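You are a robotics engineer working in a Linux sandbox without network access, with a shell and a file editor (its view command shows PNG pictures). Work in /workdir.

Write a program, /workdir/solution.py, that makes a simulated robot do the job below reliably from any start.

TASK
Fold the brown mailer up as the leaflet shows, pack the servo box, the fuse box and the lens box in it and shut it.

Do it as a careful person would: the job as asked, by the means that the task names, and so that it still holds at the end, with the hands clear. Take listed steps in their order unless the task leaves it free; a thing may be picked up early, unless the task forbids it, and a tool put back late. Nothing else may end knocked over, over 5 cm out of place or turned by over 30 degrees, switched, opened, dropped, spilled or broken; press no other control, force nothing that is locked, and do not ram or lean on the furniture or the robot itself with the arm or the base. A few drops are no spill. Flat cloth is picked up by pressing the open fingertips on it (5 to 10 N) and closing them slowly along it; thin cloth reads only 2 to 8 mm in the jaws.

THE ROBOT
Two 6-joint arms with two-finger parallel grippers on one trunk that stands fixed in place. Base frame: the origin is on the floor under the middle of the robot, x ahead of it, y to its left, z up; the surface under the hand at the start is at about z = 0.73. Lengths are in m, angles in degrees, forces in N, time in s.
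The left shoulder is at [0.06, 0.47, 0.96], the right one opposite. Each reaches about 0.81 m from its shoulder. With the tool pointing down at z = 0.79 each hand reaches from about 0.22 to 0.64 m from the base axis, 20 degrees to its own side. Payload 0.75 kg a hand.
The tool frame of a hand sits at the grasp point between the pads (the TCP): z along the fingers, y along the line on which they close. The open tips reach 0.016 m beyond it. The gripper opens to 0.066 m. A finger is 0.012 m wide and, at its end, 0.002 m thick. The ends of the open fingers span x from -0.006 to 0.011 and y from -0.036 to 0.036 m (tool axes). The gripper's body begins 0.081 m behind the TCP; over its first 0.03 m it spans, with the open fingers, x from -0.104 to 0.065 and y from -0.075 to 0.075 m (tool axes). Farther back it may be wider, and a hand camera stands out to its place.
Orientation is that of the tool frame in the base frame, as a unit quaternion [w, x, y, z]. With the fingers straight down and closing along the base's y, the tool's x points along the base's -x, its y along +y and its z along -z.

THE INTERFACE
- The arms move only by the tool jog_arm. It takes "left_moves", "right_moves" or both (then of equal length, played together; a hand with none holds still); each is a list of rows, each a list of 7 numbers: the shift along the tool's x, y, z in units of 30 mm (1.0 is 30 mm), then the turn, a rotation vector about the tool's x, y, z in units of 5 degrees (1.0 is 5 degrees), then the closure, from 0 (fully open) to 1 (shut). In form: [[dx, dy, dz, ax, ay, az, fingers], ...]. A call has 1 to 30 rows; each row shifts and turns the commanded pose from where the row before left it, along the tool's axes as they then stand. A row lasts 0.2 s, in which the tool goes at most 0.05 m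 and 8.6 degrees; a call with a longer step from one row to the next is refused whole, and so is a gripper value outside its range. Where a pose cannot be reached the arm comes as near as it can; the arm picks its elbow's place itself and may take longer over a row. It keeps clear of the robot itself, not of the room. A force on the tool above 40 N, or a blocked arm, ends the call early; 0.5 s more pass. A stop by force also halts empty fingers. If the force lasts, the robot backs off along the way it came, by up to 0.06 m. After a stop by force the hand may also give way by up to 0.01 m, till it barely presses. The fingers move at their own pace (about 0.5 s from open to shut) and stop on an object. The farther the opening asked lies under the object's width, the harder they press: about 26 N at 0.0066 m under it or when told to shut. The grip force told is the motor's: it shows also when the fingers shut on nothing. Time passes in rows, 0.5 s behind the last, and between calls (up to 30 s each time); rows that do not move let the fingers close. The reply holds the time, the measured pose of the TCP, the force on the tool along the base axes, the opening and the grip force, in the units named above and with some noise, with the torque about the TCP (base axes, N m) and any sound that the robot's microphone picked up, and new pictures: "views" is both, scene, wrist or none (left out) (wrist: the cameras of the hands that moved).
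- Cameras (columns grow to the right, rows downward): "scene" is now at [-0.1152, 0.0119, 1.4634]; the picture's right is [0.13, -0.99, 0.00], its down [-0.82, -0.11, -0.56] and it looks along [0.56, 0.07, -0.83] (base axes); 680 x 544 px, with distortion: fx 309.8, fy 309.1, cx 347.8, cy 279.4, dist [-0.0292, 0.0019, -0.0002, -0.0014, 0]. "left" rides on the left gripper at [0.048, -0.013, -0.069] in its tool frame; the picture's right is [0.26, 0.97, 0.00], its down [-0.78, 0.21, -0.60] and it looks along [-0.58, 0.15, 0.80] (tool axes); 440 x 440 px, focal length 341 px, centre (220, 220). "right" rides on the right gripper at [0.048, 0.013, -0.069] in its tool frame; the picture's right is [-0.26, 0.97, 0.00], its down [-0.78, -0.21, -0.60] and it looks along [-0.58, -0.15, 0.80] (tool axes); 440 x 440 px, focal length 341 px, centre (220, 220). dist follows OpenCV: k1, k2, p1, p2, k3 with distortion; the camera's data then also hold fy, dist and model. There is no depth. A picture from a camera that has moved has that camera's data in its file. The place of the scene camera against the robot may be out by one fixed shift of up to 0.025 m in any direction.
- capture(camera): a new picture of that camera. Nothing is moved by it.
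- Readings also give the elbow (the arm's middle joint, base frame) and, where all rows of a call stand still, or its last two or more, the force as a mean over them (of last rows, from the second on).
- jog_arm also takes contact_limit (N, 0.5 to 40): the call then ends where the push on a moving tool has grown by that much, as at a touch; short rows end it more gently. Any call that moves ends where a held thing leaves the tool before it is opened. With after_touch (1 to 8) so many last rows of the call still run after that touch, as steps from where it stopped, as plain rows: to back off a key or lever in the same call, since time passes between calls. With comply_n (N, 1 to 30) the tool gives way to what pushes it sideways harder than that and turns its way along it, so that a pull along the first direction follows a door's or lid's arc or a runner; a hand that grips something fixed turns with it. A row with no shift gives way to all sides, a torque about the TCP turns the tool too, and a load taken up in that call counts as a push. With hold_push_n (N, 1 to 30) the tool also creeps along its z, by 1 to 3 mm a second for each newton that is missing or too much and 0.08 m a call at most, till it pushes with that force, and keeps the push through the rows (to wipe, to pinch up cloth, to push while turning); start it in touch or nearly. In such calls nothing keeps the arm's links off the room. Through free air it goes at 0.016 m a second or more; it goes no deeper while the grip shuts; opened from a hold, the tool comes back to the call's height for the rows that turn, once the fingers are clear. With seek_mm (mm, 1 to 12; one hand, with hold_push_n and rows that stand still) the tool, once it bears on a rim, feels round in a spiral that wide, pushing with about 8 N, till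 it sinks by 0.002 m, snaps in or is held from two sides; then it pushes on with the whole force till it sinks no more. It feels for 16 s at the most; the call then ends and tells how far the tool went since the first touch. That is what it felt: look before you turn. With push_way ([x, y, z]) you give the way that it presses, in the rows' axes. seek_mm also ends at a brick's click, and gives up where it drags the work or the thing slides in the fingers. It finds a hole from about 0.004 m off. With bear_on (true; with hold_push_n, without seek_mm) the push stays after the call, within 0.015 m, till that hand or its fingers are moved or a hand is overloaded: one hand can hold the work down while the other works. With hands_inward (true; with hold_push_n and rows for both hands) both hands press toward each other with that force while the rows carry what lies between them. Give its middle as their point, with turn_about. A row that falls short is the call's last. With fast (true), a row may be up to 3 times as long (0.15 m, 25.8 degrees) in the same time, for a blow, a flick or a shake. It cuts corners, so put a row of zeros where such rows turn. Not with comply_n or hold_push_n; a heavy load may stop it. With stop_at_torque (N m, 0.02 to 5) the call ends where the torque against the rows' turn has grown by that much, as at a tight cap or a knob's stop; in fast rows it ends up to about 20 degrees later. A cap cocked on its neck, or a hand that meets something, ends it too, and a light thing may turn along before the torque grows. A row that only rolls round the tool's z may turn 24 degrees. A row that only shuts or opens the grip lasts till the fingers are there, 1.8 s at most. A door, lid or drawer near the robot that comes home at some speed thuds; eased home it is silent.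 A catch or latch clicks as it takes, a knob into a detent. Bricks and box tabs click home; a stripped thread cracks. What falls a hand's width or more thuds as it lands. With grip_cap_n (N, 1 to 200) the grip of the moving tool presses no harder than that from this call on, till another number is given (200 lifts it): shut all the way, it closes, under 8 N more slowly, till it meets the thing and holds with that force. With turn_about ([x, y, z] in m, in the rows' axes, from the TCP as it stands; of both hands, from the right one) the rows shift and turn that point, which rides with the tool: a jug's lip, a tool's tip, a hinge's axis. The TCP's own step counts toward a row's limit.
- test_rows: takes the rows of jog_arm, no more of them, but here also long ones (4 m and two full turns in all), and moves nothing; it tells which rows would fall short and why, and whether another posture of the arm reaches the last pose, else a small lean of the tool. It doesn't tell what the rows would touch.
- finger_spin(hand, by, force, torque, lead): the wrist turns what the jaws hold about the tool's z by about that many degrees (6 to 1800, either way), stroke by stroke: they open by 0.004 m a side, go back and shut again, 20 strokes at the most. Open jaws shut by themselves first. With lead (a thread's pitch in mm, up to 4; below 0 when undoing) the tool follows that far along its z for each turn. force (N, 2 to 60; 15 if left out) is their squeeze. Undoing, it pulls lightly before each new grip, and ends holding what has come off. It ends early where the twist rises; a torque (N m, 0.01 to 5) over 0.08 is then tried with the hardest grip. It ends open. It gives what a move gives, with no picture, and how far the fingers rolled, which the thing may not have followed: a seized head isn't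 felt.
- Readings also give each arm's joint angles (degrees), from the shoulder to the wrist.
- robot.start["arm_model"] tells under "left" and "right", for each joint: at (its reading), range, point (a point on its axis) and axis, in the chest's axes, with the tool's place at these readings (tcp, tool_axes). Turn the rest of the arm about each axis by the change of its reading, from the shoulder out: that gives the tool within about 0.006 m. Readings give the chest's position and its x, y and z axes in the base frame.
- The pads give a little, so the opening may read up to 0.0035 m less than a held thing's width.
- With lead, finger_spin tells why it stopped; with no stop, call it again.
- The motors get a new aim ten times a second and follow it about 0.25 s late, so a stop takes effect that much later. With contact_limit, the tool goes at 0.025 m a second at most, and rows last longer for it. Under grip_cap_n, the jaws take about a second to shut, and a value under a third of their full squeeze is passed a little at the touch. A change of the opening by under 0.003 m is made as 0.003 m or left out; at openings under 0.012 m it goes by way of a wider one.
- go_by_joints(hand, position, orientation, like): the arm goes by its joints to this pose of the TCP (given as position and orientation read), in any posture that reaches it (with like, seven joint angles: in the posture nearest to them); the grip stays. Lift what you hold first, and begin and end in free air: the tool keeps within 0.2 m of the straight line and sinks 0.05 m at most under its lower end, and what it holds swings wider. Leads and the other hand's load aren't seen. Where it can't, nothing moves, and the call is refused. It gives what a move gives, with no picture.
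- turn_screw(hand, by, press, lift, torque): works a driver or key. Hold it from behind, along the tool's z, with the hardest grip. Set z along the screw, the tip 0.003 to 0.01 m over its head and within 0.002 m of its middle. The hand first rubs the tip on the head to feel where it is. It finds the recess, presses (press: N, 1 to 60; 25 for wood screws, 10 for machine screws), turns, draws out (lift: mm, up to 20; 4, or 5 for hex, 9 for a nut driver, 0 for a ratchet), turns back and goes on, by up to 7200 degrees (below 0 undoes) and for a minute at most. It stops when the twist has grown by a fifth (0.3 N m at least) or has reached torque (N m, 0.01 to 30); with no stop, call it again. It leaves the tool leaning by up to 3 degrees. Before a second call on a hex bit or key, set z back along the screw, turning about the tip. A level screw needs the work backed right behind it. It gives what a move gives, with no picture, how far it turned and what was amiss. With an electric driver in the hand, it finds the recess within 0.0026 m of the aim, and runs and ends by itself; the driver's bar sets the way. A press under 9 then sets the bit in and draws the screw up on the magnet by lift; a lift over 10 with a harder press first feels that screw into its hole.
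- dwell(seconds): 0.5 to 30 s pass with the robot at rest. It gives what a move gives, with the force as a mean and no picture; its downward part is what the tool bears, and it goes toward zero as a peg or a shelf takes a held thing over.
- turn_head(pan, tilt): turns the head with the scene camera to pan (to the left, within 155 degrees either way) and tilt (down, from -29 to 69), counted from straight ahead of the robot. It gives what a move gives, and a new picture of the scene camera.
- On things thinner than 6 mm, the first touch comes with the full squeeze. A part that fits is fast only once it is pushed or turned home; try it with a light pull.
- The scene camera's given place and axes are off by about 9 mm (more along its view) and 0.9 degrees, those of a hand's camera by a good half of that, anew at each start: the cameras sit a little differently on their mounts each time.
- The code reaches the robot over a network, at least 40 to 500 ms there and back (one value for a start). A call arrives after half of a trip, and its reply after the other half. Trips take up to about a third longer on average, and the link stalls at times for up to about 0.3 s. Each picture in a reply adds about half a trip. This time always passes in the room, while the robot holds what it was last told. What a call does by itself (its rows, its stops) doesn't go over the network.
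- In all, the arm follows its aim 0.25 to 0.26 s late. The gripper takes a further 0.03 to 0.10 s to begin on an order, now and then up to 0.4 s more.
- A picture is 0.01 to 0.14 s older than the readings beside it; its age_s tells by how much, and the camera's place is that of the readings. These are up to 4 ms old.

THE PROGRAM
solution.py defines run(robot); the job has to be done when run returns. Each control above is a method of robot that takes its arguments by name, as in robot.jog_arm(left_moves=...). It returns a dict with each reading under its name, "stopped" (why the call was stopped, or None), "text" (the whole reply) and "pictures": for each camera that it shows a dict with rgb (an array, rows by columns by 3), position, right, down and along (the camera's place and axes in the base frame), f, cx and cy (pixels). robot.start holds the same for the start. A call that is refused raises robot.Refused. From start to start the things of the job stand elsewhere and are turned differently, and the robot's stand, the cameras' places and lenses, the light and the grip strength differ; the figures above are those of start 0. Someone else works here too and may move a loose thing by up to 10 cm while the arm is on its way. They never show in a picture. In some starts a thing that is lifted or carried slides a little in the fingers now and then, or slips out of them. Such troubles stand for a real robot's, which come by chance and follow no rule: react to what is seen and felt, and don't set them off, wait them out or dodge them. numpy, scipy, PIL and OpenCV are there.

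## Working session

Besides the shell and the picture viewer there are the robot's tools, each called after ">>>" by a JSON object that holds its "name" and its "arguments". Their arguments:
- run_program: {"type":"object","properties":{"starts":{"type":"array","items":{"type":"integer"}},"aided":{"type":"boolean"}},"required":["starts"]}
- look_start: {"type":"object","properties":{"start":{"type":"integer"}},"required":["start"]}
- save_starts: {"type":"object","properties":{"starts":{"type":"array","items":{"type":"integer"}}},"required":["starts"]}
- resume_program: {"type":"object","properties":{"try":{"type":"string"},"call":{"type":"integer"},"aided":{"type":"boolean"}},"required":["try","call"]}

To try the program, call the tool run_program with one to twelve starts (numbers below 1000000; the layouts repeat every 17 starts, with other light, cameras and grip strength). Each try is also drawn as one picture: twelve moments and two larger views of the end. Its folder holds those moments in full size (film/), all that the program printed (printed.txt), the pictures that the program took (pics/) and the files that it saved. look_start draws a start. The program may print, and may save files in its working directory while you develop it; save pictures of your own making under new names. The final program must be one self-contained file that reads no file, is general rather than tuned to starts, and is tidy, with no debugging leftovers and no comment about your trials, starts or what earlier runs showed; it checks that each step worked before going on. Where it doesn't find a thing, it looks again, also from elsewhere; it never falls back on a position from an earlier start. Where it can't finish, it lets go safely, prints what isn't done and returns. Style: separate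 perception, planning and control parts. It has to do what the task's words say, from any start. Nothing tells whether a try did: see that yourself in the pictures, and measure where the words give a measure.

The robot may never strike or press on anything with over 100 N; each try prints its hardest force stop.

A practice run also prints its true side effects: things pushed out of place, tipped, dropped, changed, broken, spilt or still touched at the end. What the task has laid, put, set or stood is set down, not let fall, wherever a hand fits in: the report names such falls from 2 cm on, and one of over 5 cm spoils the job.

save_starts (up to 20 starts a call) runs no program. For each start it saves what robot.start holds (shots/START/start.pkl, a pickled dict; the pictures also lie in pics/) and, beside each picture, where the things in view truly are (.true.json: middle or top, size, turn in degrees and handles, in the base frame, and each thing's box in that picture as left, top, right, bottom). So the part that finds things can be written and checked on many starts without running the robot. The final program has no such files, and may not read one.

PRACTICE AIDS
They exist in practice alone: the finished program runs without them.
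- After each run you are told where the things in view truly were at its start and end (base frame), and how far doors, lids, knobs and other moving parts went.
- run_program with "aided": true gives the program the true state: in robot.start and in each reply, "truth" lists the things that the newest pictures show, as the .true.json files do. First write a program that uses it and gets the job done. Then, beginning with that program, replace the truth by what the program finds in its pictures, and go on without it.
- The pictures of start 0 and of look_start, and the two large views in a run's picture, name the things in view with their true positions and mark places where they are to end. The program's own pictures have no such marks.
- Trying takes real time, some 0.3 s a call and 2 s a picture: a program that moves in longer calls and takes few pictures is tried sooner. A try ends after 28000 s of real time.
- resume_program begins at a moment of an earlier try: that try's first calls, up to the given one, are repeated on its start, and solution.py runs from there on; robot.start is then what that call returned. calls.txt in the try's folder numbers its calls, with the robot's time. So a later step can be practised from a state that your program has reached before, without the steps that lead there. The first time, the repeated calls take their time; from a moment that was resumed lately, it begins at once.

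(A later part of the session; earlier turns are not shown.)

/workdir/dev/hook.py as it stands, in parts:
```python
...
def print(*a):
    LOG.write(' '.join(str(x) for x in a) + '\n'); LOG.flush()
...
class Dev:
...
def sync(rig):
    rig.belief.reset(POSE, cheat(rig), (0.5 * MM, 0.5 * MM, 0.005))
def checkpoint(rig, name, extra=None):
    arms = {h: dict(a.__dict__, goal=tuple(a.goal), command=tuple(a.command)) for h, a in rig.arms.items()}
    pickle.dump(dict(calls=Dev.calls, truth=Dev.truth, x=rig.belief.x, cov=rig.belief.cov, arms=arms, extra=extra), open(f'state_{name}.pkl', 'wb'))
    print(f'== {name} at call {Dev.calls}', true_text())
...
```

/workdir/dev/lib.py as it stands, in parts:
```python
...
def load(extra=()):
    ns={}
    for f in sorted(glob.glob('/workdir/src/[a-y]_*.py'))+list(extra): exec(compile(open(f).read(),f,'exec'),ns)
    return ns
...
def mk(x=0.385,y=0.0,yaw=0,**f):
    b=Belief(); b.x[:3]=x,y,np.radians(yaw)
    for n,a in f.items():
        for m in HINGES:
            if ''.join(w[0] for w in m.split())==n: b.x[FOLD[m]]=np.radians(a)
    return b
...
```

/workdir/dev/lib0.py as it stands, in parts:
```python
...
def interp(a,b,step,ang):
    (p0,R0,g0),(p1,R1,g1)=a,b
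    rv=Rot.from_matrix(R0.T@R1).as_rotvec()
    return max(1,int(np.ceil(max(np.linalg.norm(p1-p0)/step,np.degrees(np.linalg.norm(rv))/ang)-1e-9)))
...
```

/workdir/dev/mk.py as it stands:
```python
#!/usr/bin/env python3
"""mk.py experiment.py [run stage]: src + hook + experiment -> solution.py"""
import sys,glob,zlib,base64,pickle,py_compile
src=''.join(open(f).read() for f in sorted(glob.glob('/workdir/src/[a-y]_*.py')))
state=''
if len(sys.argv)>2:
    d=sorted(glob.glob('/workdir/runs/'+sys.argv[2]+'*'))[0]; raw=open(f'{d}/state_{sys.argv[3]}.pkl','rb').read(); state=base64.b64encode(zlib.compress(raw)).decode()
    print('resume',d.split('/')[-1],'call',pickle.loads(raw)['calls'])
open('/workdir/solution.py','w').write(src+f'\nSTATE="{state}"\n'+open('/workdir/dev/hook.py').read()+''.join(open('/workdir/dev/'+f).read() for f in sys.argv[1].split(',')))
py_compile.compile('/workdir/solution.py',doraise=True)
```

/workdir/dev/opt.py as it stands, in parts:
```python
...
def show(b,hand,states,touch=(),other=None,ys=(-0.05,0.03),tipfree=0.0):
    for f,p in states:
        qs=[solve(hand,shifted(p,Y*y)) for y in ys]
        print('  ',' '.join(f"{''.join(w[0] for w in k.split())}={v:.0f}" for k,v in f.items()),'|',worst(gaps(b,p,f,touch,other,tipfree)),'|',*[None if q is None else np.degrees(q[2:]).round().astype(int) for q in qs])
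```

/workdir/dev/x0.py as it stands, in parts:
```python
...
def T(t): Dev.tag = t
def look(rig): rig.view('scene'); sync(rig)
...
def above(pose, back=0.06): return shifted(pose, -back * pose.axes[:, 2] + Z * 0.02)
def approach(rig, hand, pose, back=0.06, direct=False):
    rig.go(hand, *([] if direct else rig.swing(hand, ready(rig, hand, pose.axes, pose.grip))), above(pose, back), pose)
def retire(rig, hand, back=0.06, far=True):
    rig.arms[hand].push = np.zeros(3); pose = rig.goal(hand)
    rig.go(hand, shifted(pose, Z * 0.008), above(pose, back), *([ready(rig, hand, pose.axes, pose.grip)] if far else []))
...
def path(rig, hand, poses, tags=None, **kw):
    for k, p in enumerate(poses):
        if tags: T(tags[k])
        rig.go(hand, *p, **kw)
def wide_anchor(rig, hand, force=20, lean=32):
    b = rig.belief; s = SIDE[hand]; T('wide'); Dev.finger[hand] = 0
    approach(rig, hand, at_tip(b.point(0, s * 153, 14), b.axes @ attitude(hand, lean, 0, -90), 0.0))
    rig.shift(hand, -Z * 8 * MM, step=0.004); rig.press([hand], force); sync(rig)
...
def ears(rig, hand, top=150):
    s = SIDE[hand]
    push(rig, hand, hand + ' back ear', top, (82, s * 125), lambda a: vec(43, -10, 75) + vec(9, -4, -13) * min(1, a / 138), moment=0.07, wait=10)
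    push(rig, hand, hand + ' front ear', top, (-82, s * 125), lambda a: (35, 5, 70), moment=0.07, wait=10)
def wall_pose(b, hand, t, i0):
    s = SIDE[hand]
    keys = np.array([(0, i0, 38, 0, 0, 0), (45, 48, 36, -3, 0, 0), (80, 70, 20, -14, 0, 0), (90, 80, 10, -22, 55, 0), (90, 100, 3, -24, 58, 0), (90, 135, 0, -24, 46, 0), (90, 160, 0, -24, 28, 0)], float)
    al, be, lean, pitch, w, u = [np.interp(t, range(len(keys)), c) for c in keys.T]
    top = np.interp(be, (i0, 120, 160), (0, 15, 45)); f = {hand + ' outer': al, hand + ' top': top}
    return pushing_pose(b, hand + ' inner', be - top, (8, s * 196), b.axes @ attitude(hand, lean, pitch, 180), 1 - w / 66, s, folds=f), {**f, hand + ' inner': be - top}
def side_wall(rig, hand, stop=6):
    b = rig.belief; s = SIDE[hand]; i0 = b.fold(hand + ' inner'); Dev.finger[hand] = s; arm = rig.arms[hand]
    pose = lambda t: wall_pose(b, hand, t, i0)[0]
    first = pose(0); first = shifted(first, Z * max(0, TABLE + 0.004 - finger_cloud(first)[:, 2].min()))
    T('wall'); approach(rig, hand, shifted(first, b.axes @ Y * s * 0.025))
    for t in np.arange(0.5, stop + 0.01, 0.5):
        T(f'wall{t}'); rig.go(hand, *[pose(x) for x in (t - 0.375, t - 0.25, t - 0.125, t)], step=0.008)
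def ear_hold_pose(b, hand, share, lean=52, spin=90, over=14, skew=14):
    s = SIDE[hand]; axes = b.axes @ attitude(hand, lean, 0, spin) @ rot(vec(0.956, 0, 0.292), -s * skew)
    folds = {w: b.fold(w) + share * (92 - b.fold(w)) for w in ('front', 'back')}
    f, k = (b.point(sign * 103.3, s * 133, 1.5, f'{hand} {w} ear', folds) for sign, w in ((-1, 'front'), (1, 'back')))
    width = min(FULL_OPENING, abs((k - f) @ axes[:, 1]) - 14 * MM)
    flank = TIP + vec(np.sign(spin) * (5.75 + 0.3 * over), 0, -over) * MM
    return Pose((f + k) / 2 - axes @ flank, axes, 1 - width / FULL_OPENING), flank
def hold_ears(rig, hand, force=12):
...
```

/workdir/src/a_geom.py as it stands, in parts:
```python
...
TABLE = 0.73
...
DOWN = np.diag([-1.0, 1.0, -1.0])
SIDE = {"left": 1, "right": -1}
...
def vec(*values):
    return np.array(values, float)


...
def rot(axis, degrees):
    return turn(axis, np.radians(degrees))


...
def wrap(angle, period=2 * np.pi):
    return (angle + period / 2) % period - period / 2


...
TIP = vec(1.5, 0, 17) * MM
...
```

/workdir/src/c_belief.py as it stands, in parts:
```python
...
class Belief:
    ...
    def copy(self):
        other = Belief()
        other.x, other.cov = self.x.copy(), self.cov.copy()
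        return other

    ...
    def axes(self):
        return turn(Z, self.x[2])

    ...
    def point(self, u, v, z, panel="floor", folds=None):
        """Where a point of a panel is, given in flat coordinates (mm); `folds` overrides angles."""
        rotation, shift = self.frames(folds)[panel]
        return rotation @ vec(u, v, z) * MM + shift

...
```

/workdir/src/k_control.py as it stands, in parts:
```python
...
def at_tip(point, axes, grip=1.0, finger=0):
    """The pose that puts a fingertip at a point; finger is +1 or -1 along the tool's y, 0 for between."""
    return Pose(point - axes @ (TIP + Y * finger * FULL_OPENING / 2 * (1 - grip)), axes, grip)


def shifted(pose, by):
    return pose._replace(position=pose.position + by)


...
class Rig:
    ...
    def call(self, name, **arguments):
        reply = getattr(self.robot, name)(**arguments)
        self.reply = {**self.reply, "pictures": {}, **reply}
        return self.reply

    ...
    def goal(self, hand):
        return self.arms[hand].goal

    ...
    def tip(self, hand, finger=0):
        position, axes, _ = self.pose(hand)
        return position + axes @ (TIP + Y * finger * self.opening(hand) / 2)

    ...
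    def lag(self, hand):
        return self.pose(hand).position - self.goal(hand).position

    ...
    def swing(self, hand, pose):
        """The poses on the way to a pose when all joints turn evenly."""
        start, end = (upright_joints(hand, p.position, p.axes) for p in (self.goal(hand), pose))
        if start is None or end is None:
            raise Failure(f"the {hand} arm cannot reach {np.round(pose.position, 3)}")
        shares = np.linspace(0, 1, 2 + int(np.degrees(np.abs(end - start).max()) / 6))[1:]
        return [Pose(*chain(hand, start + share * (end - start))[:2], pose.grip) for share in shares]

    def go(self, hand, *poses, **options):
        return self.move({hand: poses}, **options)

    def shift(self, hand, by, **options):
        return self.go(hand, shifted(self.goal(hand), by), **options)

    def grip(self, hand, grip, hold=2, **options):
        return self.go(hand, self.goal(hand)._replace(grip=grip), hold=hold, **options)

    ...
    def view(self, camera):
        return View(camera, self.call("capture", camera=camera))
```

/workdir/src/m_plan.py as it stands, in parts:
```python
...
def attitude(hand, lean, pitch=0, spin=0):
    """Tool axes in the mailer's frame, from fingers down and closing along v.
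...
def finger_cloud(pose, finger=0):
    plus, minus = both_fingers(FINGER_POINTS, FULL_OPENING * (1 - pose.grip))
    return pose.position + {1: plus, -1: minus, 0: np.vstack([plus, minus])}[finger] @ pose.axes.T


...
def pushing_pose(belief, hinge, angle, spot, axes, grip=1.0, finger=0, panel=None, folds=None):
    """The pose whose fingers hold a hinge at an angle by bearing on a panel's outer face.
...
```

```bash
cd /workdir; cat > /tmp/t.py <<'EOF'
import sys; sys.path.insert(0,'/workdir/dev')
from opt import *
exec(open('/workdir/dev/x0.py').read())
b=mk(f=92,b=92,rfe=90,rbe=90,lfe=90,lbe=90,ri=22,li=22,rw=5); hand='right'; s=-1
o=ear_hold_pose(b,'left',1)[0]
def wp(keys,t,fing):
    al, be, lean, pitch, spin, w, u = [np.interp(t, range(len(keys)), c) for c in np.array(keys,float).T]
    top = np.interp(be, (22, 120, 160), (0, 15, 45)); f = {hand + ' outer': al, hand + ' top': top}
    return {**f, hand + ' inner': be - top}, pushing_pose(b, hand + ' inner', be - top, (u, s * 196), b.axes @ attitude(hand, lean, pitch, spin), 1 - w / 66, fing, folds=f)
for keys,fing in (([(0,22,40,0,0,0,0),(45,48,30,0,0,0,-10),(80,70,12,-14,0,0,-10),(90,80,3,-26,0,55,0),(90,100,0,-29,0,58,0),(90,135,0,-29,0,46,2),(90,160,0,-29,0,28,4)],-s),
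   ([(0,22,35,0,255,0,0),(45,48,25,-8,225,0,0),(80,70,12,-20,185,0,4),(90,80,6,-24,180,55,8),(90,100,3,-24,180,58,8),(90,135,0,-24,180,46,8),(90,160,0,-24,180,28,8)],s)):
    show(b,hand,[wp(keys,t,fing) for t in np.arange(0,6.1,0.5)],(hand+' inner',hand+' top',hand+' outer',hand+' front ear',hand+' back ear','floor'),o,ys=(-0.05,0.1)); print()
EOF
python3 /tmp/t.py
```

```text
   ro=0 rt=0 ri=22 | table=5 left outer=39 left top=39 | [122  78  40 -58] [107  83  32 -39]
   ro=22 rt=2 ri=33 | lid=39 left wing=39 right top=39 | [123  62  38 -33] [105  57  32  -8]
   ro=45 rt=4 ri=44 | right wing=34 right outer=39 right top=39 | [118  47  37  -8] [94 36 37 19]
   ro=62 rt=6 ri=53 | right wing=37 right top=39 right outer=39 | [113  23  31  19] [84 11 40 44]
   ro=80 rt=7 ri=63 | tuck=3 right top=39 front=39 | [107  -4  32  50] [70 -7 50 62]
   ro=85 rt=8 ri=67 | tuck=2 right top=39 front=39 | [108 -20  32  66] [ 70 -18  51  70]
   ro=90 rt=9 ri=71 | tuck=0 front=39 right outer=39 | [108 -36  34  82] [ 69 -27  54  77]
   ro=90 rt=10 ri=80 | tuck=4 front=38 right top=39 | [108 -40  35  86] [ 68 -30  55  80]
   ro=90 rt=12 ri=88 | tuck=8 front=32 right outer=39 | [108 -44  36  91] [ 67 -32  56  82]
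   ro=90 rt=15 ri=103 | tuck=8 front=24 lid=29 | [108 -45  35  92] [ 67 -33  55  82]
   ro=90 rt=26 ri=109 | tuck=7 front=17 lid=19 | [108 -47  34  94] [ 67 -33  54  83]
   ro=90 rt=36 ri=112 | tuck=6 front=13 lid=14 | [108 -48  33  95] [ 68 -33  53  84]
   ro=90 rt=45 ri=115 | tuck=5 lid=9 front=10 | [108 -49  32  96] [ 68 -34  52  84]

   ro=0 rt=0 ri=22 | table=3 right inner=39 right wing=39 | [122  74  35  52] [106  74  29  74]
   ro=22 rt=2 ri=33 | right top=39 right outer=39 right inner=39 | [124  58  32  90] [105  47  27 120]
   ro=45 rt=4 ri=44 | right wing=36 right outer=39 right top=39 | [120  38  28 133] [ 95  21  31 166]
   ro=62 rt=6 ri=53 | right wing=24 tuck=25 lid=35 | [ 115   12   25 -175] [  85   -1   37 -152]
   ro=80 rt=7 ri=63 | tuck=15 lid=23 right wing=27 | [ 109  -15   27 -125] [  72  -15   46 -118]
   ro=85 rt=8 ri=67 | tuck=15 lid=20 right wing=24 | [ 108  -23   29 -115] [  71  -20   48 -112]
   ro=90 rt=9 ri=71 | tuck=17 lid=19 right wing=21 | [ 109  -30   30 -105] [  71  -24   50 -106]
   ro=90 rt=10 ri=80 | tuck=17 lid=17 right wing=18 | [ 107  -32   32 -103] [  69  -24   52 -105]
   ro=90 rt=12 ri=88 | right wing=17 lid=17 tuck=18 | [ 107  -33   33 -102] [  67  -25   53 -105]
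   ro=90 rt=15 ri=103 | right wing=15 lid=18 tuck=21 | [ 106  -34   34 -100] [  65  -25   55 -104]
   ro=90 rt=26 ri=109 | right wing=16 lid=18 tuck=26 | [105 -35  35 -98] [  64  -26   56 -104]
   ro=90 rt=36 ri=112 | right wing=16 lid=19 front=24 | [105 -36  34 -97] [  64  -26   55 -103]
   ro=90 rt=45 ri=115 | right wing=16 lid=19 front=21 | [106 -37  33 -96] [  65  -27   54 -103]
```

```bash
cd /workdir; python3 - <<'EOF'
s=open('dev/x0.py').read()
i=s.index('def wall_pose'); j=s.index('def side_wall')
s=s[:i]+'''def wall_pose(b, hand, t, i0):
    s = SIDE[hand]
    keys = np.array([(0, i0, 44, 0, 90, 0, 0), (45, 48, 30, -8, 125, 0, 0), (80, 70, 12, -20, 172, 0, 4), (90, 80, 6, -24, 180, 55, 8), (90, 100, 3, -24, 180, 58, 8), (90, 135, 0, -24, 180, 46, 8), (90, 160, 0, -24, 180, 28, 8)], float)
    al, be, lean, pitch, spin, w, u = [np.interp(t, range(len(keys)), c) for c in keys.T]
    top = np.interp(be, (i0, 120, 160), (0, 15, 45)); f = {hand + ' outer': al, hand + ' top': top}
    return pushing_pose(b, hand + ' inner', be - top, (u, s * 196), b.axes @ attitude(hand, lean, pitch, spin), 1 - w / 66, s, folds=f), {**f, hand + ' inner': be - top}
'''+s[j:]
open('dev/x0.py','w').write(s)
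EOF
cat > /tmp/t.py <<'EOF'
import sys; sys.path.insert(0,'/workdir/dev')
from opt import *
exec(open('/workdir/dev/x0.py').read())
b=mk(f=92,b=92,rfe=90,rbe=90,lfe=90,lbe=90,ri=22,li=22,rw=5); hand='right'
o=ear_hold_pose(b,'left',1)[0]
show(b,hand,[wall_pose(b,hand,t,22)[::-1] for t in np.arange(0,3.1,0.5)],(hand+' inner',hand+' top',hand+' outer',hand+' front ear',hand+' back ear','floor'),o,ys=(-0.05,0.1))
EOF
python3 /tmp/t.py
cat > dev/x3.py <<'EOF'
def main(rig, extra):
    sync(rig); wide_anchor(rig, 'right'); retire(rig, 'left'); Dev.verbose = False
    ears(rig, 'left'); checkpoint(rig, 'E2'); Dev.verbose = True
    hold_ears(rig, 'left'); retire(rig, 'right'); checkpoint(rig, 'H')
    look(rig); side_wall(rig, 'right'); checkpoint(rig, 'S1'); sync(rig)
    T('pinch'); rig.go('right', at_tip(rig.belief.point(8, -89.7, 30), rig.goal('right').axes, 0.75)); rig.grip('right', 1.0, hold=3); rig.call('dwell', seconds=5)
    checkpoint(rig, 'S2'); rig.view('left')
EOF
python3 dev/mk.py x0.py,x3.py 037 E1
```

```text
   ro=0 rt=0 ri=22 | table=7 left outer=39 left top=39 | [ 122   81   44 -152] [ 109   89   35 -136]
   ro=22 rt=2 ri=33 | right wing=39 right inner=39 lid=39 | [ 125   70   36 -151] [ 108   66   28 -126]
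   ro=45 rt=4 ri=44 | right outer=39 right top=39 tuck=39 | [ 122   52   29 -141] [  98   33   28 -106]
   ro=62 rt=6 ri=53 | tuck=19 right wing=25 right outer=39 | [ 116   19   23 -126] [ 87   3  34 -99]
   ro=80 rt=7 ri=63 | tuck=12 lid=23 right wing=27 | [ 109  -15   27 -112] [  72  -15   46 -105]
   ro=85 rt=8 ri=67 | tuck=15 lid=21 right wing=24 | [ 109  -23   29 -108] [  71  -20   48 -105]
   ro=90 rt=9 ri=71 | tuck=17 lid=19 right wing=21 | [ 109  -30   30 -105] [  71  -24   50 -106]
resume 037_start4 call 163
```

>>> {"name": "resume_program", "arguments": {"try": "037_start4", "call": 163, "aided": true}}

```text
start 4: the program ran to its end; ended at 412 s after 15 calls; force stops 1, the hardest at 40 N; side effects: mailer right roll is still touched; picture: runs/040_start4/film.png
truly, at the start (base frame, m): brown mailer middle [0.306, 0.06, 0.731], turned -89.0 degrees; servo box middle [0.438, -0.231, 0.739], turned -18.0 degrees; brown mailer inside top [0.31, 0.06, 0.733], turned -89.0 degrees; fuse box middle [0.296, 0.344, 0.739], turned -11.0 degrees; lens box middle [0.403, 0.298, 0.739], turned 87.0 degrees; brown mailer right outer wall middle [0.307, -0.063, 0.731], turned to -0.0 degrees (shut 90.0, open 0.0); brown mailer right wall top middle [0.307, -0.096, 0.731], turned to 0.0 degrees (shut 90.0, open 0.0); brown mailer right back ear middle [0.392, -0.054, 0.731], turned to 0.0 degrees (shut 90.0, open 0.0); brown mailer right inner wall middle [0.308, -0.129, 0.731], turned to 0.0 degrees (shut 90.0, open 0.0); brown mailer left back ear middle [0.39, 0.175, 0.731], turned to 0.0 degrees (shut 90.0, open 0.0); brown mailer right front ear middle [0.222, -0.056, 0.731], turned to -0.0 degrees (shut 90.0, open 0.0); brown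 mailer left inner wall middle [0.304, 0.248, 0.731], turned to 0.0 degrees (shut 90.0, open 0.0); brown mailer left wall top middle [0.305, 0.215, 0.731], turned to 0.0 degrees (shut 90.0, open 0.0); brown mailer right lid wing middle [0.478, -0.043, 0.731], turned to 0.0 degrees (shut 90.0, open 0.0); brown mailer back wall middle [0.392, 0.06, 0.731], turned to -0.0 degrees (shut 90.0, open 0.0); brown mailer left outer wall middle [0.305, 0.183, 0.731], turned to -0.0 degrees (shut 90.0, open 0.0)
truly, at the end (base frame, m): brown mailer middle [0.39, 0.006, 0.732], turned -84.0 degrees; servo box middle [0.443, -0.232, 0.739], turned -22.0 degrees; brown mailer inside top [0.394, 0.006, 0.733], turned -84.0 degrees; fuse box middle [0.296, 0.344, 0.739], turned -11.0 degrees; lens box middle [0.403, 0.298, 0.739], turned 87.0 degrees; brown mailer right wall top middle [0.406, -0.149, 0.731], turned to -0.2 degrees (shut 90.0, open 0.0); brown mailer right inner wall middle [0.409, -0.179, 0.741], turned to 20.3 degrees (shut 90.0, open 0.0); brown mailer right outer wall middle [0.403, -0.116, 0.732], turned to -0.0 degrees (shut 90.0, open 0.0); brown mailer left front ear middle [0.309, 0.113, 0.757], turned to 0.9 degrees (shut 90.0, open 0.0); brown mailer right back ear middle [0.447, -0.079, 0.768], turned to 87.6 degrees (shut 90.0, open 0.0); brown mailer right front ear middle [0.352, -0.085, 0.768], turned to 96.7 degrees (shut 90.0, open 0.0); brown mailer left outer wall middle [0.377, 0.128, 0.732], turned to 0.1 degrees (shut 90.0, open 0.0); brown mailer left wall top middle [0.374, 0.161, 0.732], turned to -0.2 degrees (shut 90.0, open 0.0); brown mailer left inner wall middle [0.37, 0.191, 0.743], turned to 23.2 degrees (shut 90.0, open 0.0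); brown mailer front wall middle [0.32, -0.001, 0.758], turned to 62.9 degrees (shut 90.0, open 0.0); brown mailer right lid wing middle [0.511, -0.085, 0.833], turned to 5.0 degrees (shut 90.0, open 0.0)
truly, parts that move: brown mailer right outer wall turns from 90 (shut) to 0 (open) degrees: -0 at the start, -0.1 to 2.9 on the way, -0 at the end; brown mailer right wall top turns from 90 (shut) to 0 (open) degrees: 0 at the start, -0.5 to 0 on the way, -0.2 at the end; brown mailer right back ear turns from 90 (shut) to 0 (open) degrees: 0 at the start, 0 to 87.7 on the way, 87.6 at the end; brown mailer right inner wall turns from 90 (shut) to 0 (open) degrees: 0 at the start, 0 to 20.4 on the way, 20.3 at the end; brown mailer left back ear turns from 90 (shut) to 0 (open) degrees: 0 at the start, 0 to 150.7 on the way, 89.6 at the end; brown mailer right front ear turns from 90 (shut) to 0 (open) degrees: -0 at the start, -0 to 96.8 on the way, 96.7 at the end; brown mailer left inner wall turns from 90 (shut) to 0 (open) degrees: 0 at the start, 0 to 23.2 on the way, 23.2 at the end; brown mailer left wall top turns from 90 (shut) to 0 (open) degrees: 0 at the start, -0.2 to 0 on the way, -0.2 at the end
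FAILED
```

```bash
cd /workdir; bash dev/L; cat runs/040*/calls.txt | tail -16 | cut -c1-200
```

```text
/workdir/runs/040_start4
#164 wide r:-3,-194,106 e2,-41,92 F-4,-2,1 w66.0/0 M390,6,6 li=23 rfe=97 rbe=88 ri=20
#165 wide r:-0,-153,13 e-0,-0,-1 F-5,-3,2 w66.0/0 M390,6,6 li=23 rfe=97 rbe=88 ri=20
#166 wide r:-1,-151,5 e-1,2,-1 F-5,-4,4 w66.0/0 M390,6,6 li=23 rfe=97 rbe=88 ri=20
#167 wide r:-1,-151,4 e-1,2,-2 F3,3,12 w66.0/0 M390,6,6 li=23 rfe=97 rbe=88 ri=20
#168 wide r:-1,-151,4 e-1,2,-2 F0,2,24 w66.0/0 M390,6,6 li=23 rfe=97 rbe=88 ri=20
#169 wide l:-10,219,177 e0,-1,0 F5,-4,-2 w65.6/0 M390,6,6 f=63 b=62 li=23 rfe=97 rbe=88 ri=20
#178 push l:-116,127,5 e-0,1,5 F-2,2,1 w0.0/26 M390,6,6 f=63 lbe=90 li=23 rfe=97 rbe=88 ri=20 stopped in row 16 (left hand): the force on the tool passed its limit at 40 N (the readings are from after the
Traceback (most recent call last):
  File "solution.py", line 792, in run
    try: main(rig, extra)
         ~~~~^^^^^^^^^^^^
  File "solution.py", line 980, in main
    ears(rig, 'left'); checkpoint(rig, 'E2'); Dev.verbose = True
    ~~~~^^^^^^^^^^^^^
  File "solution.py", line 949, in ears
    push(rig, hand, hand + ' front ear', top, (-82, s * 125), lambda a: (35, 5, 70), moment=0.07, wait=10)
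    ~~~~^^^^^^^^^^^^^^^^^^^^^^^^^^^^^^^^^^^^^^^^^^^^^^^^^^^^^^^^^^^^^^^^^^^^^^^^^^^^^^^^^^^^^^^^^^^^^^^^^^
  File "solution.py", line 913, in push
    approach(rig, hand, shifted(pose(rest), -gap * normal(rest)), direct=direct)
    ~~~~~~~~^^^^^^^^^^^^^^^^^^^^^^^^^^^^^^^^^^^^^^^^^^^^^^^^^^^^^^^^^^^^^^^^^^^^
  File "solution.py", line 837, in approach
    rig.go(hand, *([] if direct else rig.swing(hand, ready(rig, hand, pose.axes, pose.grip))), above(pose, back), pose)
    ~~~~~~^^^^^^^^^^^^^^^^^^^^^^^^^^^^^^^^^^^^^^^^^^^^^^^^^^^^^^^^^^^^^^^^^^^^^^^^^^^^^^^^^^^^^^^^^^^^^^^^^^^^^^^^^^^^^
  File "solution.py", line 642, in go
    return self.move({hand: poses}, **options)
           ~~~~~~~~~^^^^^^^^^^^^^^^^^^^^^^^^^^
  File "solution.py", line 810, in move
    return _move(self, paths, *a, **kw)
  File "solution.py", line 631, in move
    raise Failure(f"a move was cut short: {reply['stopped'] or 'out of reach'}")
<run_path>.Failure: a move was cut short: stopped in row 16 (left hand): the force on the tool passed its limit at 40 N (the readings are from after the stop); the commanded pose is now the measured one

163 358.6 s capture
164 365.3 s jog_arm
165 366.6 s jog_arm
166 367.6 s jog_arm
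167 368.4 s jog_arm
168 369.2 s jog_arm
169 371.6 s jog_arm
170 378.2 s jog_arm
171 381.2 s jog_arm
172 387.0 s jog_arm
173 392.4 s jog_arm
174 402.9 s dwell
175 404.9 s jog_arm
176 407.1 s jog_arm
177 407.2 s capture
178 411.5 s jog_arm
```

View /workdir/runs/040_start4/film/11_412s.png

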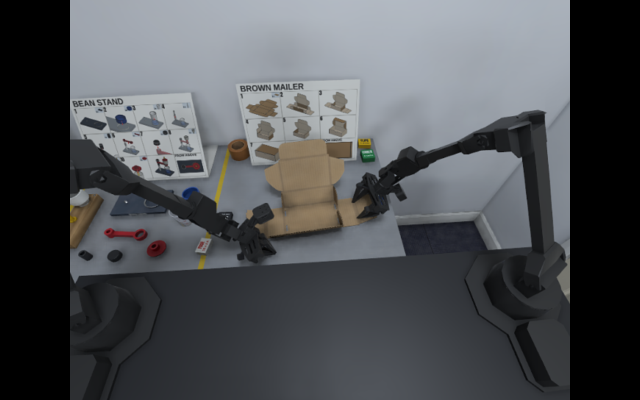

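```bash
cd /workdir; python3 - <<'EOF'
s=open('dev/x0.py').read()
s=s.replace("(-82, s * 125), lambda a: (35, 5, 70)","(-90, s * 125), lambda a: (35, 5, 70)")
s=s.replace("def approach(rig, hand, pose, back=0.06, direct=False):\n","def approach(rig, hand, pose, back=0.06, direct=False):\n    pose = shifted(pose, Z * max(0, TABLE + 0.004 - finger_cloud(pose)[:, 2].min()))\n")
open('dev/x0.py','w').write(s)
EOF
cat > /tmp/t.py <<'EOF'
import sys; sys.path.insert(0,'/workdir/dev')
from opt import *
hand='left'; n='left front ear'
b=mk(f=63,b=62,rfe=90,rbe=90,lbe=90,ri=22,li=22,rw=5)
for att in ((35,5,70),(35,12,70),(40,15,60)):
  st=[({n:a},pushing_pose(b,n,a,(-90,125),attitude(hand,*att))) for a in (0,50,100,150)]
  show(b,hand,st,(n,),ys=(-0.05,0.1)); print([np.round(1000*(p.position+p.axes@TIP-b.origin)) for _,p in st])
EOF
python3 /tmp/t.py
```

```text
   lfe=0 | left inner=33 plate=35 front=39 | [117 -78  26  91] [138 -82  33 119]
   lfe=50 | front=33 left outer=34 left front ear=40 | [109 -62  31  77] [129 -67  37 103]
   lfe=100 | front=30 left back ear=39 left outer=41 | [101 -56  33  68] [123 -64  37  95]
   lfe=150 | front=13 floor=34 left back ear=39 | [ 97 -55  31  64] [122 -68  34  94]
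[array([-99., 125.,  17.]), array([-54., 121.,  40.]), array([-40.,  89.,  48.]), array([-53.,  61.,  41.])]
   lfe=0 | left inner=21 plate=39 front=40 | [114 -73  33  84] [135 -74  38 108]
   lfe=50 | front=33 left outer=34 left front ear=39 | [105 -59  39  71] [124 -60  44  94]
   lfe=100 | front=30 left back ear=39 left outer=41 | [ 96 -54  41  63] [118 -58  44  87]
   lfe=150 | front=15 floor=34 left back ear=37 | [ 93 -54  39  60] [118 -61  41  86]
[array([-106.,  125.,   14.]), array([-54., 121.,  40.]), array([-40.,  89.,  48.]), array([-53.,  61.,  41.])]
   lfe=0 | left inner=9 table=31 left outer=37 | [115 -82  37  82] [134 -77  43 103]
   lfe=50 | left inner=34 front=34 left outer=35 | [106 -68  42  69] [124 -64  48  88]
   lfe=100 | front=30 left back ear=39 floor=41 | [ 98 -63  43  61] [118 -64  48  82]
   lfe=150 | front=15 floor=35 left back ear=39 | [ 95 -64  41  59] [118 -68  46  82]
[array([-105.,  125.,   14.]), array([-53., 120.,  41.]), array([-40.,  89.,  48.]), array([-53.,  61.,  41.])]
```

```bash
cd /workdir; python3 dev/mk.py x0.py,x3.py 037 E1
```

```text
resume 037_start4 call 163
```

>>> {"name": "resume_program", "arguments": {"try": "037_start4", "call": 163, "aided": true}}

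```text
start 4: the program ran to its end; ended at 490 s after 49 calls; force stops 0; side effects: mailer right back ear is still touched; mailer left front ear is still touched; mailer left back ear is still touched; picture: runs/041_start4/film.png
truly, at the start (base frame, m): brown mailer middle [0.306, 0.06, 0.731], turned -89.0 degrees; servo box middle [0.438, -0.231, 0.739], turned -18.0 degrees; brown mailer inside top [0.31, 0.06, 0.733], turned -89.0 degrees; fuse box middle [0.296, 0.344, 0.739], turned -11.0 degrees; lens box middle [0.403, 0.298, 0.739], turned 87.0 degrees; brown mailer right outer wall middle [0.307, -0.063, 0.731], turned to -0.0 degrees (shut 90.0, open 0.0); brown mailer right wall top middle [0.307, -0.096, 0.731], turned to 0.0 degrees (shut 90.0, open 0.0); brown mailer right back ear middle [0.392, -0.054, 0.731], turned to 0.0 degrees (shut 90.0, open 0.0); brown mailer right inner wall middle [0.308, -0.129, 0.731], turned to 0.0 degrees (shut 90.0, open 0.0); brown mailer left back ear middle [0.39, 0.175, 0.731], turned to 0.0 degrees (shut 90.0, open 0.0); brown mailer right front ear middle [0.222, -0.056, 0.731], turned to -0.0 degrees (shut 90.0, open 0.0); brown mailer left inner wall middle [0.304, 0.248, 0.731], turned to 0.0 degrees (shut 90.0, open 0.0); brown mailer left wall top middle [0.305, 0.215, 0.731], turned to 0.0 degrees (shut 90.0, open 0.0); brown mailer right lid wing middle [0.478, -0.043, 0.731], turned to 0.0 degrees (shut 90.0, open 0.0); brown mailer back wall middle [0.392, 0.06, 0.731], turned to -0.0 degrees (shut 90.0, open 0.0); brown mailer left outer wall middle [0.305, 0.183, 0.731], turned to -0.0 degrees (shut 90.0, open 0.0)
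truly, at the end (base frame, m): brown mailer middle [0.389, 0.008, 0.731], turned -84.0 degrees; brown mailer inside top [0.393, 0.008, 0.733], turned -84.0 degrees; fuse box middle [0.296, 0.344, 0.739], turned -11.0 degrees; lens box middle [0.403, 0.298, 0.739], turned 87.0 degrees; brown mailer right front ear middle [0.363, -0.086, 0.762], turned to 88.2 degrees (shut 90.0, open 0.0); brown mailer right back ear middle [0.431, -0.079, 0.761], turned to 88.5 degrees (shut 90.0, open 0.0); brown mailer left back ear middle [0.413, 0.098, 0.761], turned to 95.6 degrees (shut 90.0, open 0.0); brown mailer left front ear middle [0.346, 0.094, 0.762], turned to 89.9 degrees (shut 90.0, open 0.0); brown mailer right outer wall middle [0.401, -0.115, 0.731], turned to -0.0 degrees (shut 90.0, open 0.0); brown mailer left outer wall middle [0.377, 0.13, 0.732], turned to 0.2 degrees (shut 90.0, open 0.0); brown mailer right wall top middle [0.404, -0.147, 0.732], turned to 0.9 degrees (shut 90.0, open 0.0); brown mailer left lid wing middle [0.441, 0.117, 0.846], turned to 0.1 degrees (shut 90.0, open 0.0); brown mailer right inner wall middle [0.407, -0.177, 0.743], turned to 21.4 degrees (shut 90.0, open 0.0); brown mailer right lid wing middle [0.46, -0.089, 0.846], turned to 4.9 degrees (shut 90.0, open 0.0); brown mailer back wall middle [0.447, 0.014, 0.761], turned to 87.3 degrees (shut 90.0, open 0.0); brown mailer front wall middle [0.33, 0.002, 0.761], turned to 83.7 degrees (shut 90.0, open 0.0)
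truly, parts that move: brown mailer right outer wall turns from 90 (shut) to 0 (open) degrees: -0 at the start, -0.6 to 2.8 on the way, -0 at the end; brown mailer right wall top turns from 90 (shut) to 0 (open) degrees: 0 at the start, -0.9 to 0.9 on the way, 0.9 at the end; brown mailer right back ear turns from 90 (shut) to 0 (open) degrees: 0 at the start, 0 to 88.5 on the way, 88.5 at the end; brown mailer right inner wall turns from 90 (shut) to 0 (open) degrees: 0 at the start, 0 to 21.4 on the way, 21.4 at the end; brown mailer left back ear turns from 90 (shut) to 0 (open) degrees: 0 at the start, 0 to 149.8 on the way, 95.6 at the end; brown mailer right front ear turns from 90 (shut) to 0 (open) degrees: -0 at the start, -0 to 96.8 on the way, 88.2 at the end; brown mailer left inner wall turns from 90 (shut) to 0 (open) degrees: 0 at the start, 0 to 23.3 on the way, 23.3 at the end; brown mailer left wall top turns from 90 (shut) to 0 (open) degrees: 0 at the start, -0.2 to 0 on the way, -0.2 at the end
```

```bash
cd /workdir; bash dev/L 177
```

```text
/workdir/runs/041_start4
#185 ears l:2,71,76 e-1,-1,1 F-3,4,3 w65.6/0 M390,6,6 f=60 lfe=94 lbe=89 li=23 rfe=97 rbe=88 ri=20
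#186 ears l:5,71,64 e1,-1,1 F-3,3,3 w65.6/0 M390,6,6 b=61 lfe=94 lbe=89 li=23 rfe=97 rbe=88 ri=20
#187 ears l:7,72,63 e4,1,0 F5,-2,9 w65.0/0 M390,6,6 b=61 lfe=94 lbe=87 li=23 rfe=97 rbe=88 ri=20
#188 ears0.3 l:6,72,60 e2,0,1 F-3,3,11 w48.2/0 M390,6,6 b=69 lfe=91 lbe=89 li=23 rfe=97 rbe=88 ri=20
#189 ears0.6 l:5,71,57 e2,-1,2 F-3,4,12 w30.2/0 M390,6,6 f=74 b=77 lfe=90 lbe=92 rfe=97 rbe=88 ri=20
#190 ears1.0 l:5,69,50 e1,-2,3 F-2,3,12 w9.0/0 M390,6,6 f=82 b=86 lfe=89 lbe=95 rfe=97 rbe=88 ri=20
#191 ears1.0 l:5,70,49 e1,-2,3 F2,-1,18 w7.6/0 M390,6,6 f=83 b=87 lfe=88 lbe=95 rfe=97 rbe=88 ri=20
#192 ears1.0 M390,6,6 f=83 b=87 lfe=88 lbe=95 rfe=97 rbe=88 ri=20 scene
#193 ears1.0 r:-9,-220,175 e1,-0,-1 F-1,-0,-4 w66.0/0 M390,6,6 f=83 b=87 lfe=88 lbe=95 li=23 rfe=97
== H at call 193 M390,6,6 f=83 b=87 lfe=88 lbe=95 li=23 rfe=97
#194 ears1.0 M390,6,6 f=83 b=87 lfe=88 lbe=95 li=23 scene
#195 wall r:-13,-218,174 e-13,9,166 F-0,3,3 w0.0/26 M390,6,6 f=83 b=87 lfe=88 lbe=94 li=23
#196 wall r:9,-228,22 e8,1,14 F-6,-7,23 w0.0/26 M390,6,6 f=83 b=87 lfe=88 lbe=94 li=23 ri=20
#197 wall0.5 r:-1,-187,48 e-1,-1,-3 F4,1,-5 w0.0/26 M389,8,6 f=83 b=87 lfe=90 lbe=96 li=23 ri=21
#198 wall1.0 r:0,-144,84 e0,-1,-2 F1,0,-4 w0.0/26 M389,8,6 lfe=90 lbe=96 rfe=96 rbe=88 ri=21
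#199 wall1.5 r:3,-107,93 e1,1,-2 F-4,-5,1 w0.0/26 M389,8,6 f=83 b=87 lfe=90 lbe=96 rfe=96 rbe=88
#200 wall2.0 r:5,-73,87 e1,0,-1 F-4,-6,1 w0.0/26 M389,8,6 f=83 b=87 lfe=90 lbe=96 rfe=96 rbe=88
#201 wall2.5 r:7,-65,82 e1,-1,-2 F-3,-4,1 w27.2/0 M389,8,6 f=83 b=87 lfe=90 lbe=96 rfe=96 rbe=88
#202 wall3.0 r:9,-56,78 e1,1,0 F-2,-3,3 w55.0/0 M389,8,6 f=83 b=87 lfe=90 lbe=96 rfe=96 rbe=88
#203 wall3.5 r:8,-56,69 e0,-0,-2 F-3,-6,2 w55.0/0 M389,8,6 b=87 lfe=90 lbe=96 rfe=96 rbe=88
#204 wall4.0 r:9,-55,64 e1,-0,-1 F-2,-3,2 w58.0/0 M389,8,6 b=87 lfe=90 lbe=96 rfe=96 rbe=88
#205 wall4.5 r:9,-58,51 e1,-1,-2 F-4,-6,2 w52.0/0 M389,8,6 b=87 lfe=90 lbe=96 rfe=96 rbe=88
#206 wall5.0 r:9,-62,43 e1,-0,-0 F-2,-4,3 w46.0/0 M389,8,6 b=87 lfe=90 lbe=96 rfe=96 rbe=88
#207 wall5.5 r:8,-67,34 e-0,0,-2 F-1,-1,2 w36.0/0 M389,8,6 b=87 lfe=90 lbe=96 rfe=96 rbe=88
#208 wall6.0 r:7,-74,29 e-1,0,-2 F-1,-0,3 w27.2/0 M389,8,6 lfe=90 lbe=96 rfe=96 rbe=88 ri=21
== S1 at call 208 M389,8,6 lfe=90 lbe=96 rfe=96 rbe=88 ri=21
#209 pinch r:7,-82,26 e-1,-0,-4 F1,1,2 w16.2/0 M389,8,6 lfe=90 lbe=96 rfe=96 rbe=88 ri=21
#210 pinch r:7,-89,26 e-1,-1,-4 F-1,-1,2 w1.8/34 M389,8,6 lfe=90 lbe=96 rfe=88 rbe=88 ri=21
#211 pinch M389,8,6 lfe=90 lbe=96 rfe=88 rbe=88 ri=21
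== S2 at call 211 M389,8,6 lfe=90 lbe=96 rfe=88 rbe=88 ri=21
#212 pinch M389,8,6 lfe=90 lbe=96 rfe=88 rbe=88 ri=21 left
```

```bash
cd /workdir; ls shots | tr '\n' ' '; ls shots/4 shots/4/pics; cat dev/maps.py | head -30; python3 - <<'EOF'
import json
d=json.load(open('/workdir/shots/4/pics/000_scene.true.json'))
L=d if isinstance(d,list) else d.get('things',d)
for t in L:
    if 'mailer ' not in t['name']: print(t)
EOF
```

```text
0 1 10 11 12 13 14 15 16 2 3 4 5 6 7 8 9 shots/4:
pics
start.pkl

shots/4/pics:
000_left.json
000_left.png
000_left.true.json
000_right.json
000_right.png
000_right.true.json
000_scene.json
000_scene.png
000_scene.true.json
import pickle,numpy as np,cv2
def top(p,res=0.003,z=0.733):
    xs=np.arange(0.75,0.1,-res); ys=np.arange(0.6,-0.42,-res); X,Y=np.meshgrid(xs,ys,indexing='ij')
    R=np.array([p['right'],p['down'],p['along']]); P=np.stack([X,Y,0*X+z],-1).reshape(-1,3)
    x,_=cv2.projectPoints((P-p['position'])@R.T,np.zeros(3),np.zeros(3),np.array([[p['f'],0,p['cx']],[0,p['fy'],p['cy']],[0,0,1]]),np.array(p['dist'],float))
    return cv2.remap(p['rgb'],x.reshape(X.shape+(2,)).astype('f4'),None,cv2.INTER_LINEAR)
if __name__=='__main__':
  ims=[]
  for s in range(17):
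    if s==4: continue
    p=pickle.load(open(f'shots/{s}/start.pkl','rb'))['pictures']['scene']; m=top(p,0.0032).copy()
    px=lambda x,y:(int((0.6-y)/0.0032),int((0.75-x)/0.0032))
    cv2.line(m,px(0.1,0),px(0.75,0),(255,0,0),1)
    for x in(0.3,0.6): cv2.line(m,px(x,0.03),px(x,-0.03),(255,0,0),1)
    cv2.putText(m,str(s),(3,195),0,0.6,(255,255,0),2); ims.append(m)
  cv2.imwrite('/tmp/m.png',np.vstack([np.hstack(ims[i:i+4]) for i in range(0,16,4)])[:,:,::-1])
{'name': 'brown mailer', 'centre': [0.306, 0.06, 0.731], 'size': [0.186, 0.113, 0.003], 'yaw': -89.0, 'tilt': 0, 'foot_top_z': [0.73, 0.733], 'box': [266, 303, 349, 351]}
{'name': 'servo box', 'centre': [0.438, -0.231, 0.739], 'size': [0.058, 0.036, 0.018], 'yaw': -18.0, 'tilt': 0, 'foot_top_z': [0.73, 0.748], 'box': [410, 261, 428, 285]}
{'name': 'fuse box', 'centre': [0.296, 0.344, 0.739], 'size': [0.05, 0.034, 0.018], 'yaw': -11.0, 'tilt': 0, 'foot_top_z': [0.73, 0.748], 'box': [170, 323, 195, 348]}
{'name': 'lens box', 'centre': [0.403, 0.298, 0.739], 'size': [0.044, 0.036, 0.018], 'yaw': 87.0, 'tilt': 0, 'foot_top_z': [0.73, 0.748], 'box': [200, 288, 222, 304]}
```

```bash
cd /workdir; cat > /tmp/t.py <<'EOF'
import sys,json; sys.path.insert(0,'/workdir/dev')
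from lib import *
from maps import top
ims=[]; res=0.0025
for s in range(17):
    p=pickle.load(open(f'shots/{s}/start.pkl','rb'))['pictures']['scene']; m=top(p,res).copy()
    px=lambda x,y:(int((0.6-y)/res),int((0.75-x)/res))
    d=json.load(open(f'shots/{s}/pics/000_scene.true.json')); L=d if isinstance(d,list) else d.get('things',d)
    txt=[]
    for t in L:
        if t['name'].endswith('box'):
            c=np.array(t['centre']); R=rot(Z,t['yaw']); q=[c+R@vec(a*t['size'][0]/2,b*t['size'][1]/2,0) for a,b in((1,1),(1,-1),(-1,-1),(-1,1))]
            cv2.polylines(m,[np.array([px(*k[:2]) for k in q])],True,(255,0,255),1); txt.append(f"{t['name'][0]}({c[0]:.2f},{c[1]:.2f})")
        if t['name']=='brown mailer': txt.append(f"M({t['centre'][0]:.2f},{t['centre'][1]:.2f},{t['yaw']+90:.0f})")
    print(s,*txt)
    cv2.line(m,px(0.1,0),px(0.75,0),(255,0,0),1)
    for x in(0.18,0.38,0.58): cv2.line(m,px(x,0.03),px(x,-0.03),(255,0,0),1)
    cv2.putText(m,str(s),(3,250),0,0.6,(255,255,0),2); ims.append(m[20:255,20:])
ims+= [ims[0]*0]*3
cv2.imwrite('/tmp/m.png',np.vstack([np.hstack(ims[i:i+4]) for i in range(0,20,4)])[:,:,::-1])
EOF
python3 /tmp/t.py
```

```text
0 M(0.34,0.11,-1) s(0.52,-0.10) f(0.50,0.28) l(0.45,0.36)
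1 M(0.27,0.01,10) s(0.43,-0.27) f(0.40,0.26) l(0.24,0.29)
2 M(0.32,-0.03,-24) s(0.35,-0.28) f(0.41,0.24) l(0.27,0.17)
3 M(0.28,0.04,-16) s(0.37,-0.20) f(0.29,0.30) l(0.48,0.29)
4 M(0.31,0.06,1) s(0.44,-0.23) f(0.30,0.34) l(0.40,0.30)
5 M(0.32,0.06,-21) s(0.38,-0.20) f(0.53,0.35) l(0.58,0.16)
6 M(0.34,0.06,-10) s(0.46,-0.16) f(0.30,0.35) l(0.42,0.33)
7 M(0.35,-0.01,37) s(0.50,-0.25) f(0.31,0.28) l(0.31,0.21)
8 M(0.27,0.08,-12) s(0.35,-0.12) f(0.42,0.32) l(0.31,0.39)
9 M(0.28,0.08,-31) s(0.36,-0.20) f(0.52,0.25) l(0.26,0.32)
10 M(0.32,0.01,-26) s(0.34,-0.23) f(0.52,0.16) l(0.23,0.29)
11 M(0.30,0.18,-24) s(0.33,-0.13) f(0.28,0.43) l(0.46,0.41)
12 M(0.29,-0.04,12) s(0.48,-0.24) f(0.24,0.28) l(0.39,0.17)
13 M(0.26,0.06,4) s(0.30,-0.26) f(0.25,0.34) l(0.48,0.26)
14 M(0.32,0.10,-30) s(0.30,-0.17) f(0.29,0.33) l(0.38,0.37)
15 M(0.23,0.19,-17) s(0.45,-0.07) f(0.39,0.41) l(0.44,0.32)
16 M(0.26,0.01,-2) s(0.43,-0.21) f(0.34,0.30) l(0.43,0.23)
```

View /tmp/m.png

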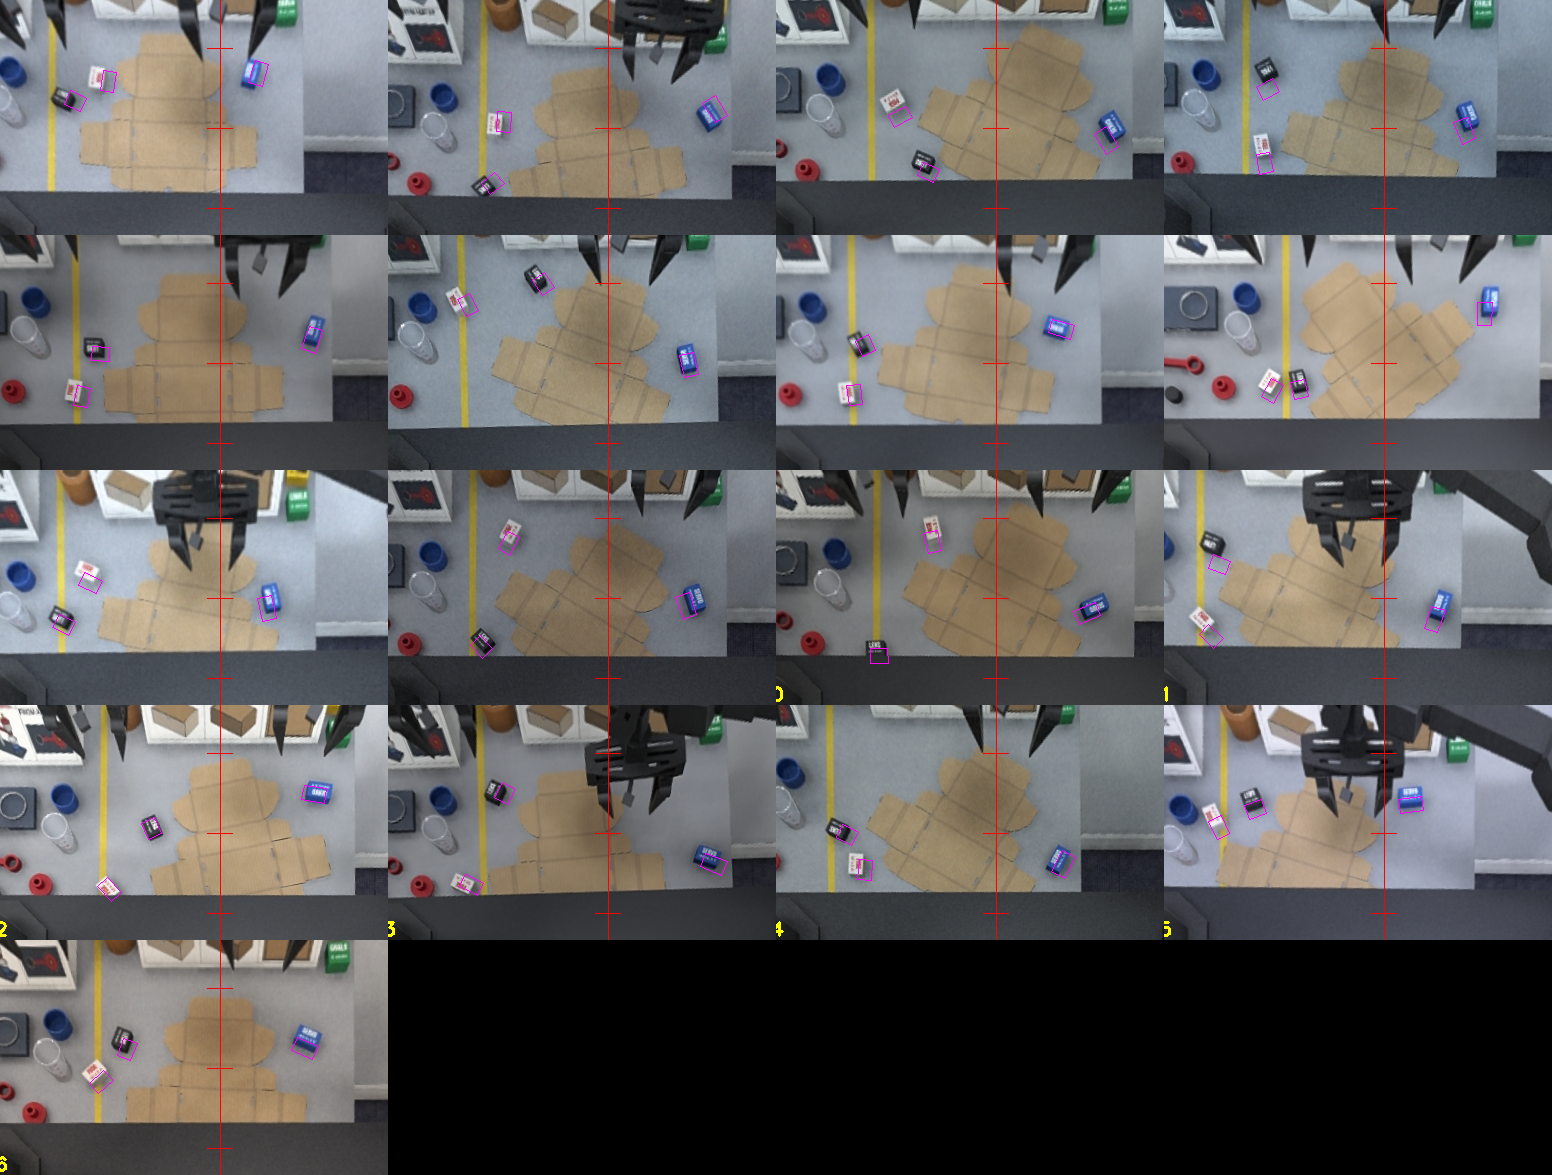

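```bash
cd /workdir; cat >> dev/x0.py <<'EOF'
def true_box(name):
    t = Dev.truth[name + ' box']; return vec(*t['centre'][:2], TABLE), t['yaw']
def pick(rig, hand, name, across, tilt, spin_near):
    c, yaw = true_box(name); s = SIDE[hand]; T('pick'); Dev.finger[hand] = 0
    yaw = yaw + (90 if across == 'long' else 0)
    yaw = -s * spin_near + wrap(yaw + s * spin_near, 180)
    axes = rot(Z, yaw) @ DOWN @ rot(Y, tilt)
    pose = at_tip(c + Z * 0.007, axes, 0.0)
    rig.go(hand, *rig.swing(hand, shifted(pose, Z * 0.10)), shifted(pose, Z * 0.03)); rig.go(hand, shifted(pose, -rig.lag(hand) * (1, 1, 0)), step=0.01)
    rig.grip(hand, 1.0, hold=3, grip_cap_n=15); rig.shift(hand, Z * 0.03, step=0.015)
def put(rig, hand, pose, high, width):
    T('put'); rig.go(hand, shifted(rig.goal(hand), Z * (TABLE + high - rig.tip(hand)[2])))
    top = shifted(pose, Z * (TABLE + high - (pose.position + pose.axes @ TIP)[2])); rig.go(hand, *rig.swing(hand, top))
    rig.go(hand, pose, step=0.012); rig.grip(hand, 1 - (width + 8) / 66, grip_cap_n=200); rig.go(hand, top._replace(grip=rig.goal(hand).grip))
EOF
cat > dev/x3.py <<'EOF'
def main(rig, extra):
    look(rig); pick(rig, 'right', 'servo', 'short', 0, 0); put(rig, 'right', at_tip(vec(0.54, -0.2, TABLE + 0.006), rig.goal('right').axes), 0.04, 36)
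    rig.shift('right', Z * 0.1); rig.grip('left', 1.0); checkpoint(rig, 'H')
    look(rig); side_wall(rig, 'right'); checkpoint(rig, 'S1'); sync(rig)
    T('pinch'); rig.go('right', at_tip(rig.belief.point(8, -89.7, 30), rig.goal('right').axes, 0.75)); rig.grip('right', 1.0, hold=3); rig.call('dwell', seconds=5)
    checkpoint(rig, 'S2'); rig.view('left')
EOF
python3 dev/mk.py x0.py,x3.py 041 H
```

```text
resume 041_start4 call 193
```

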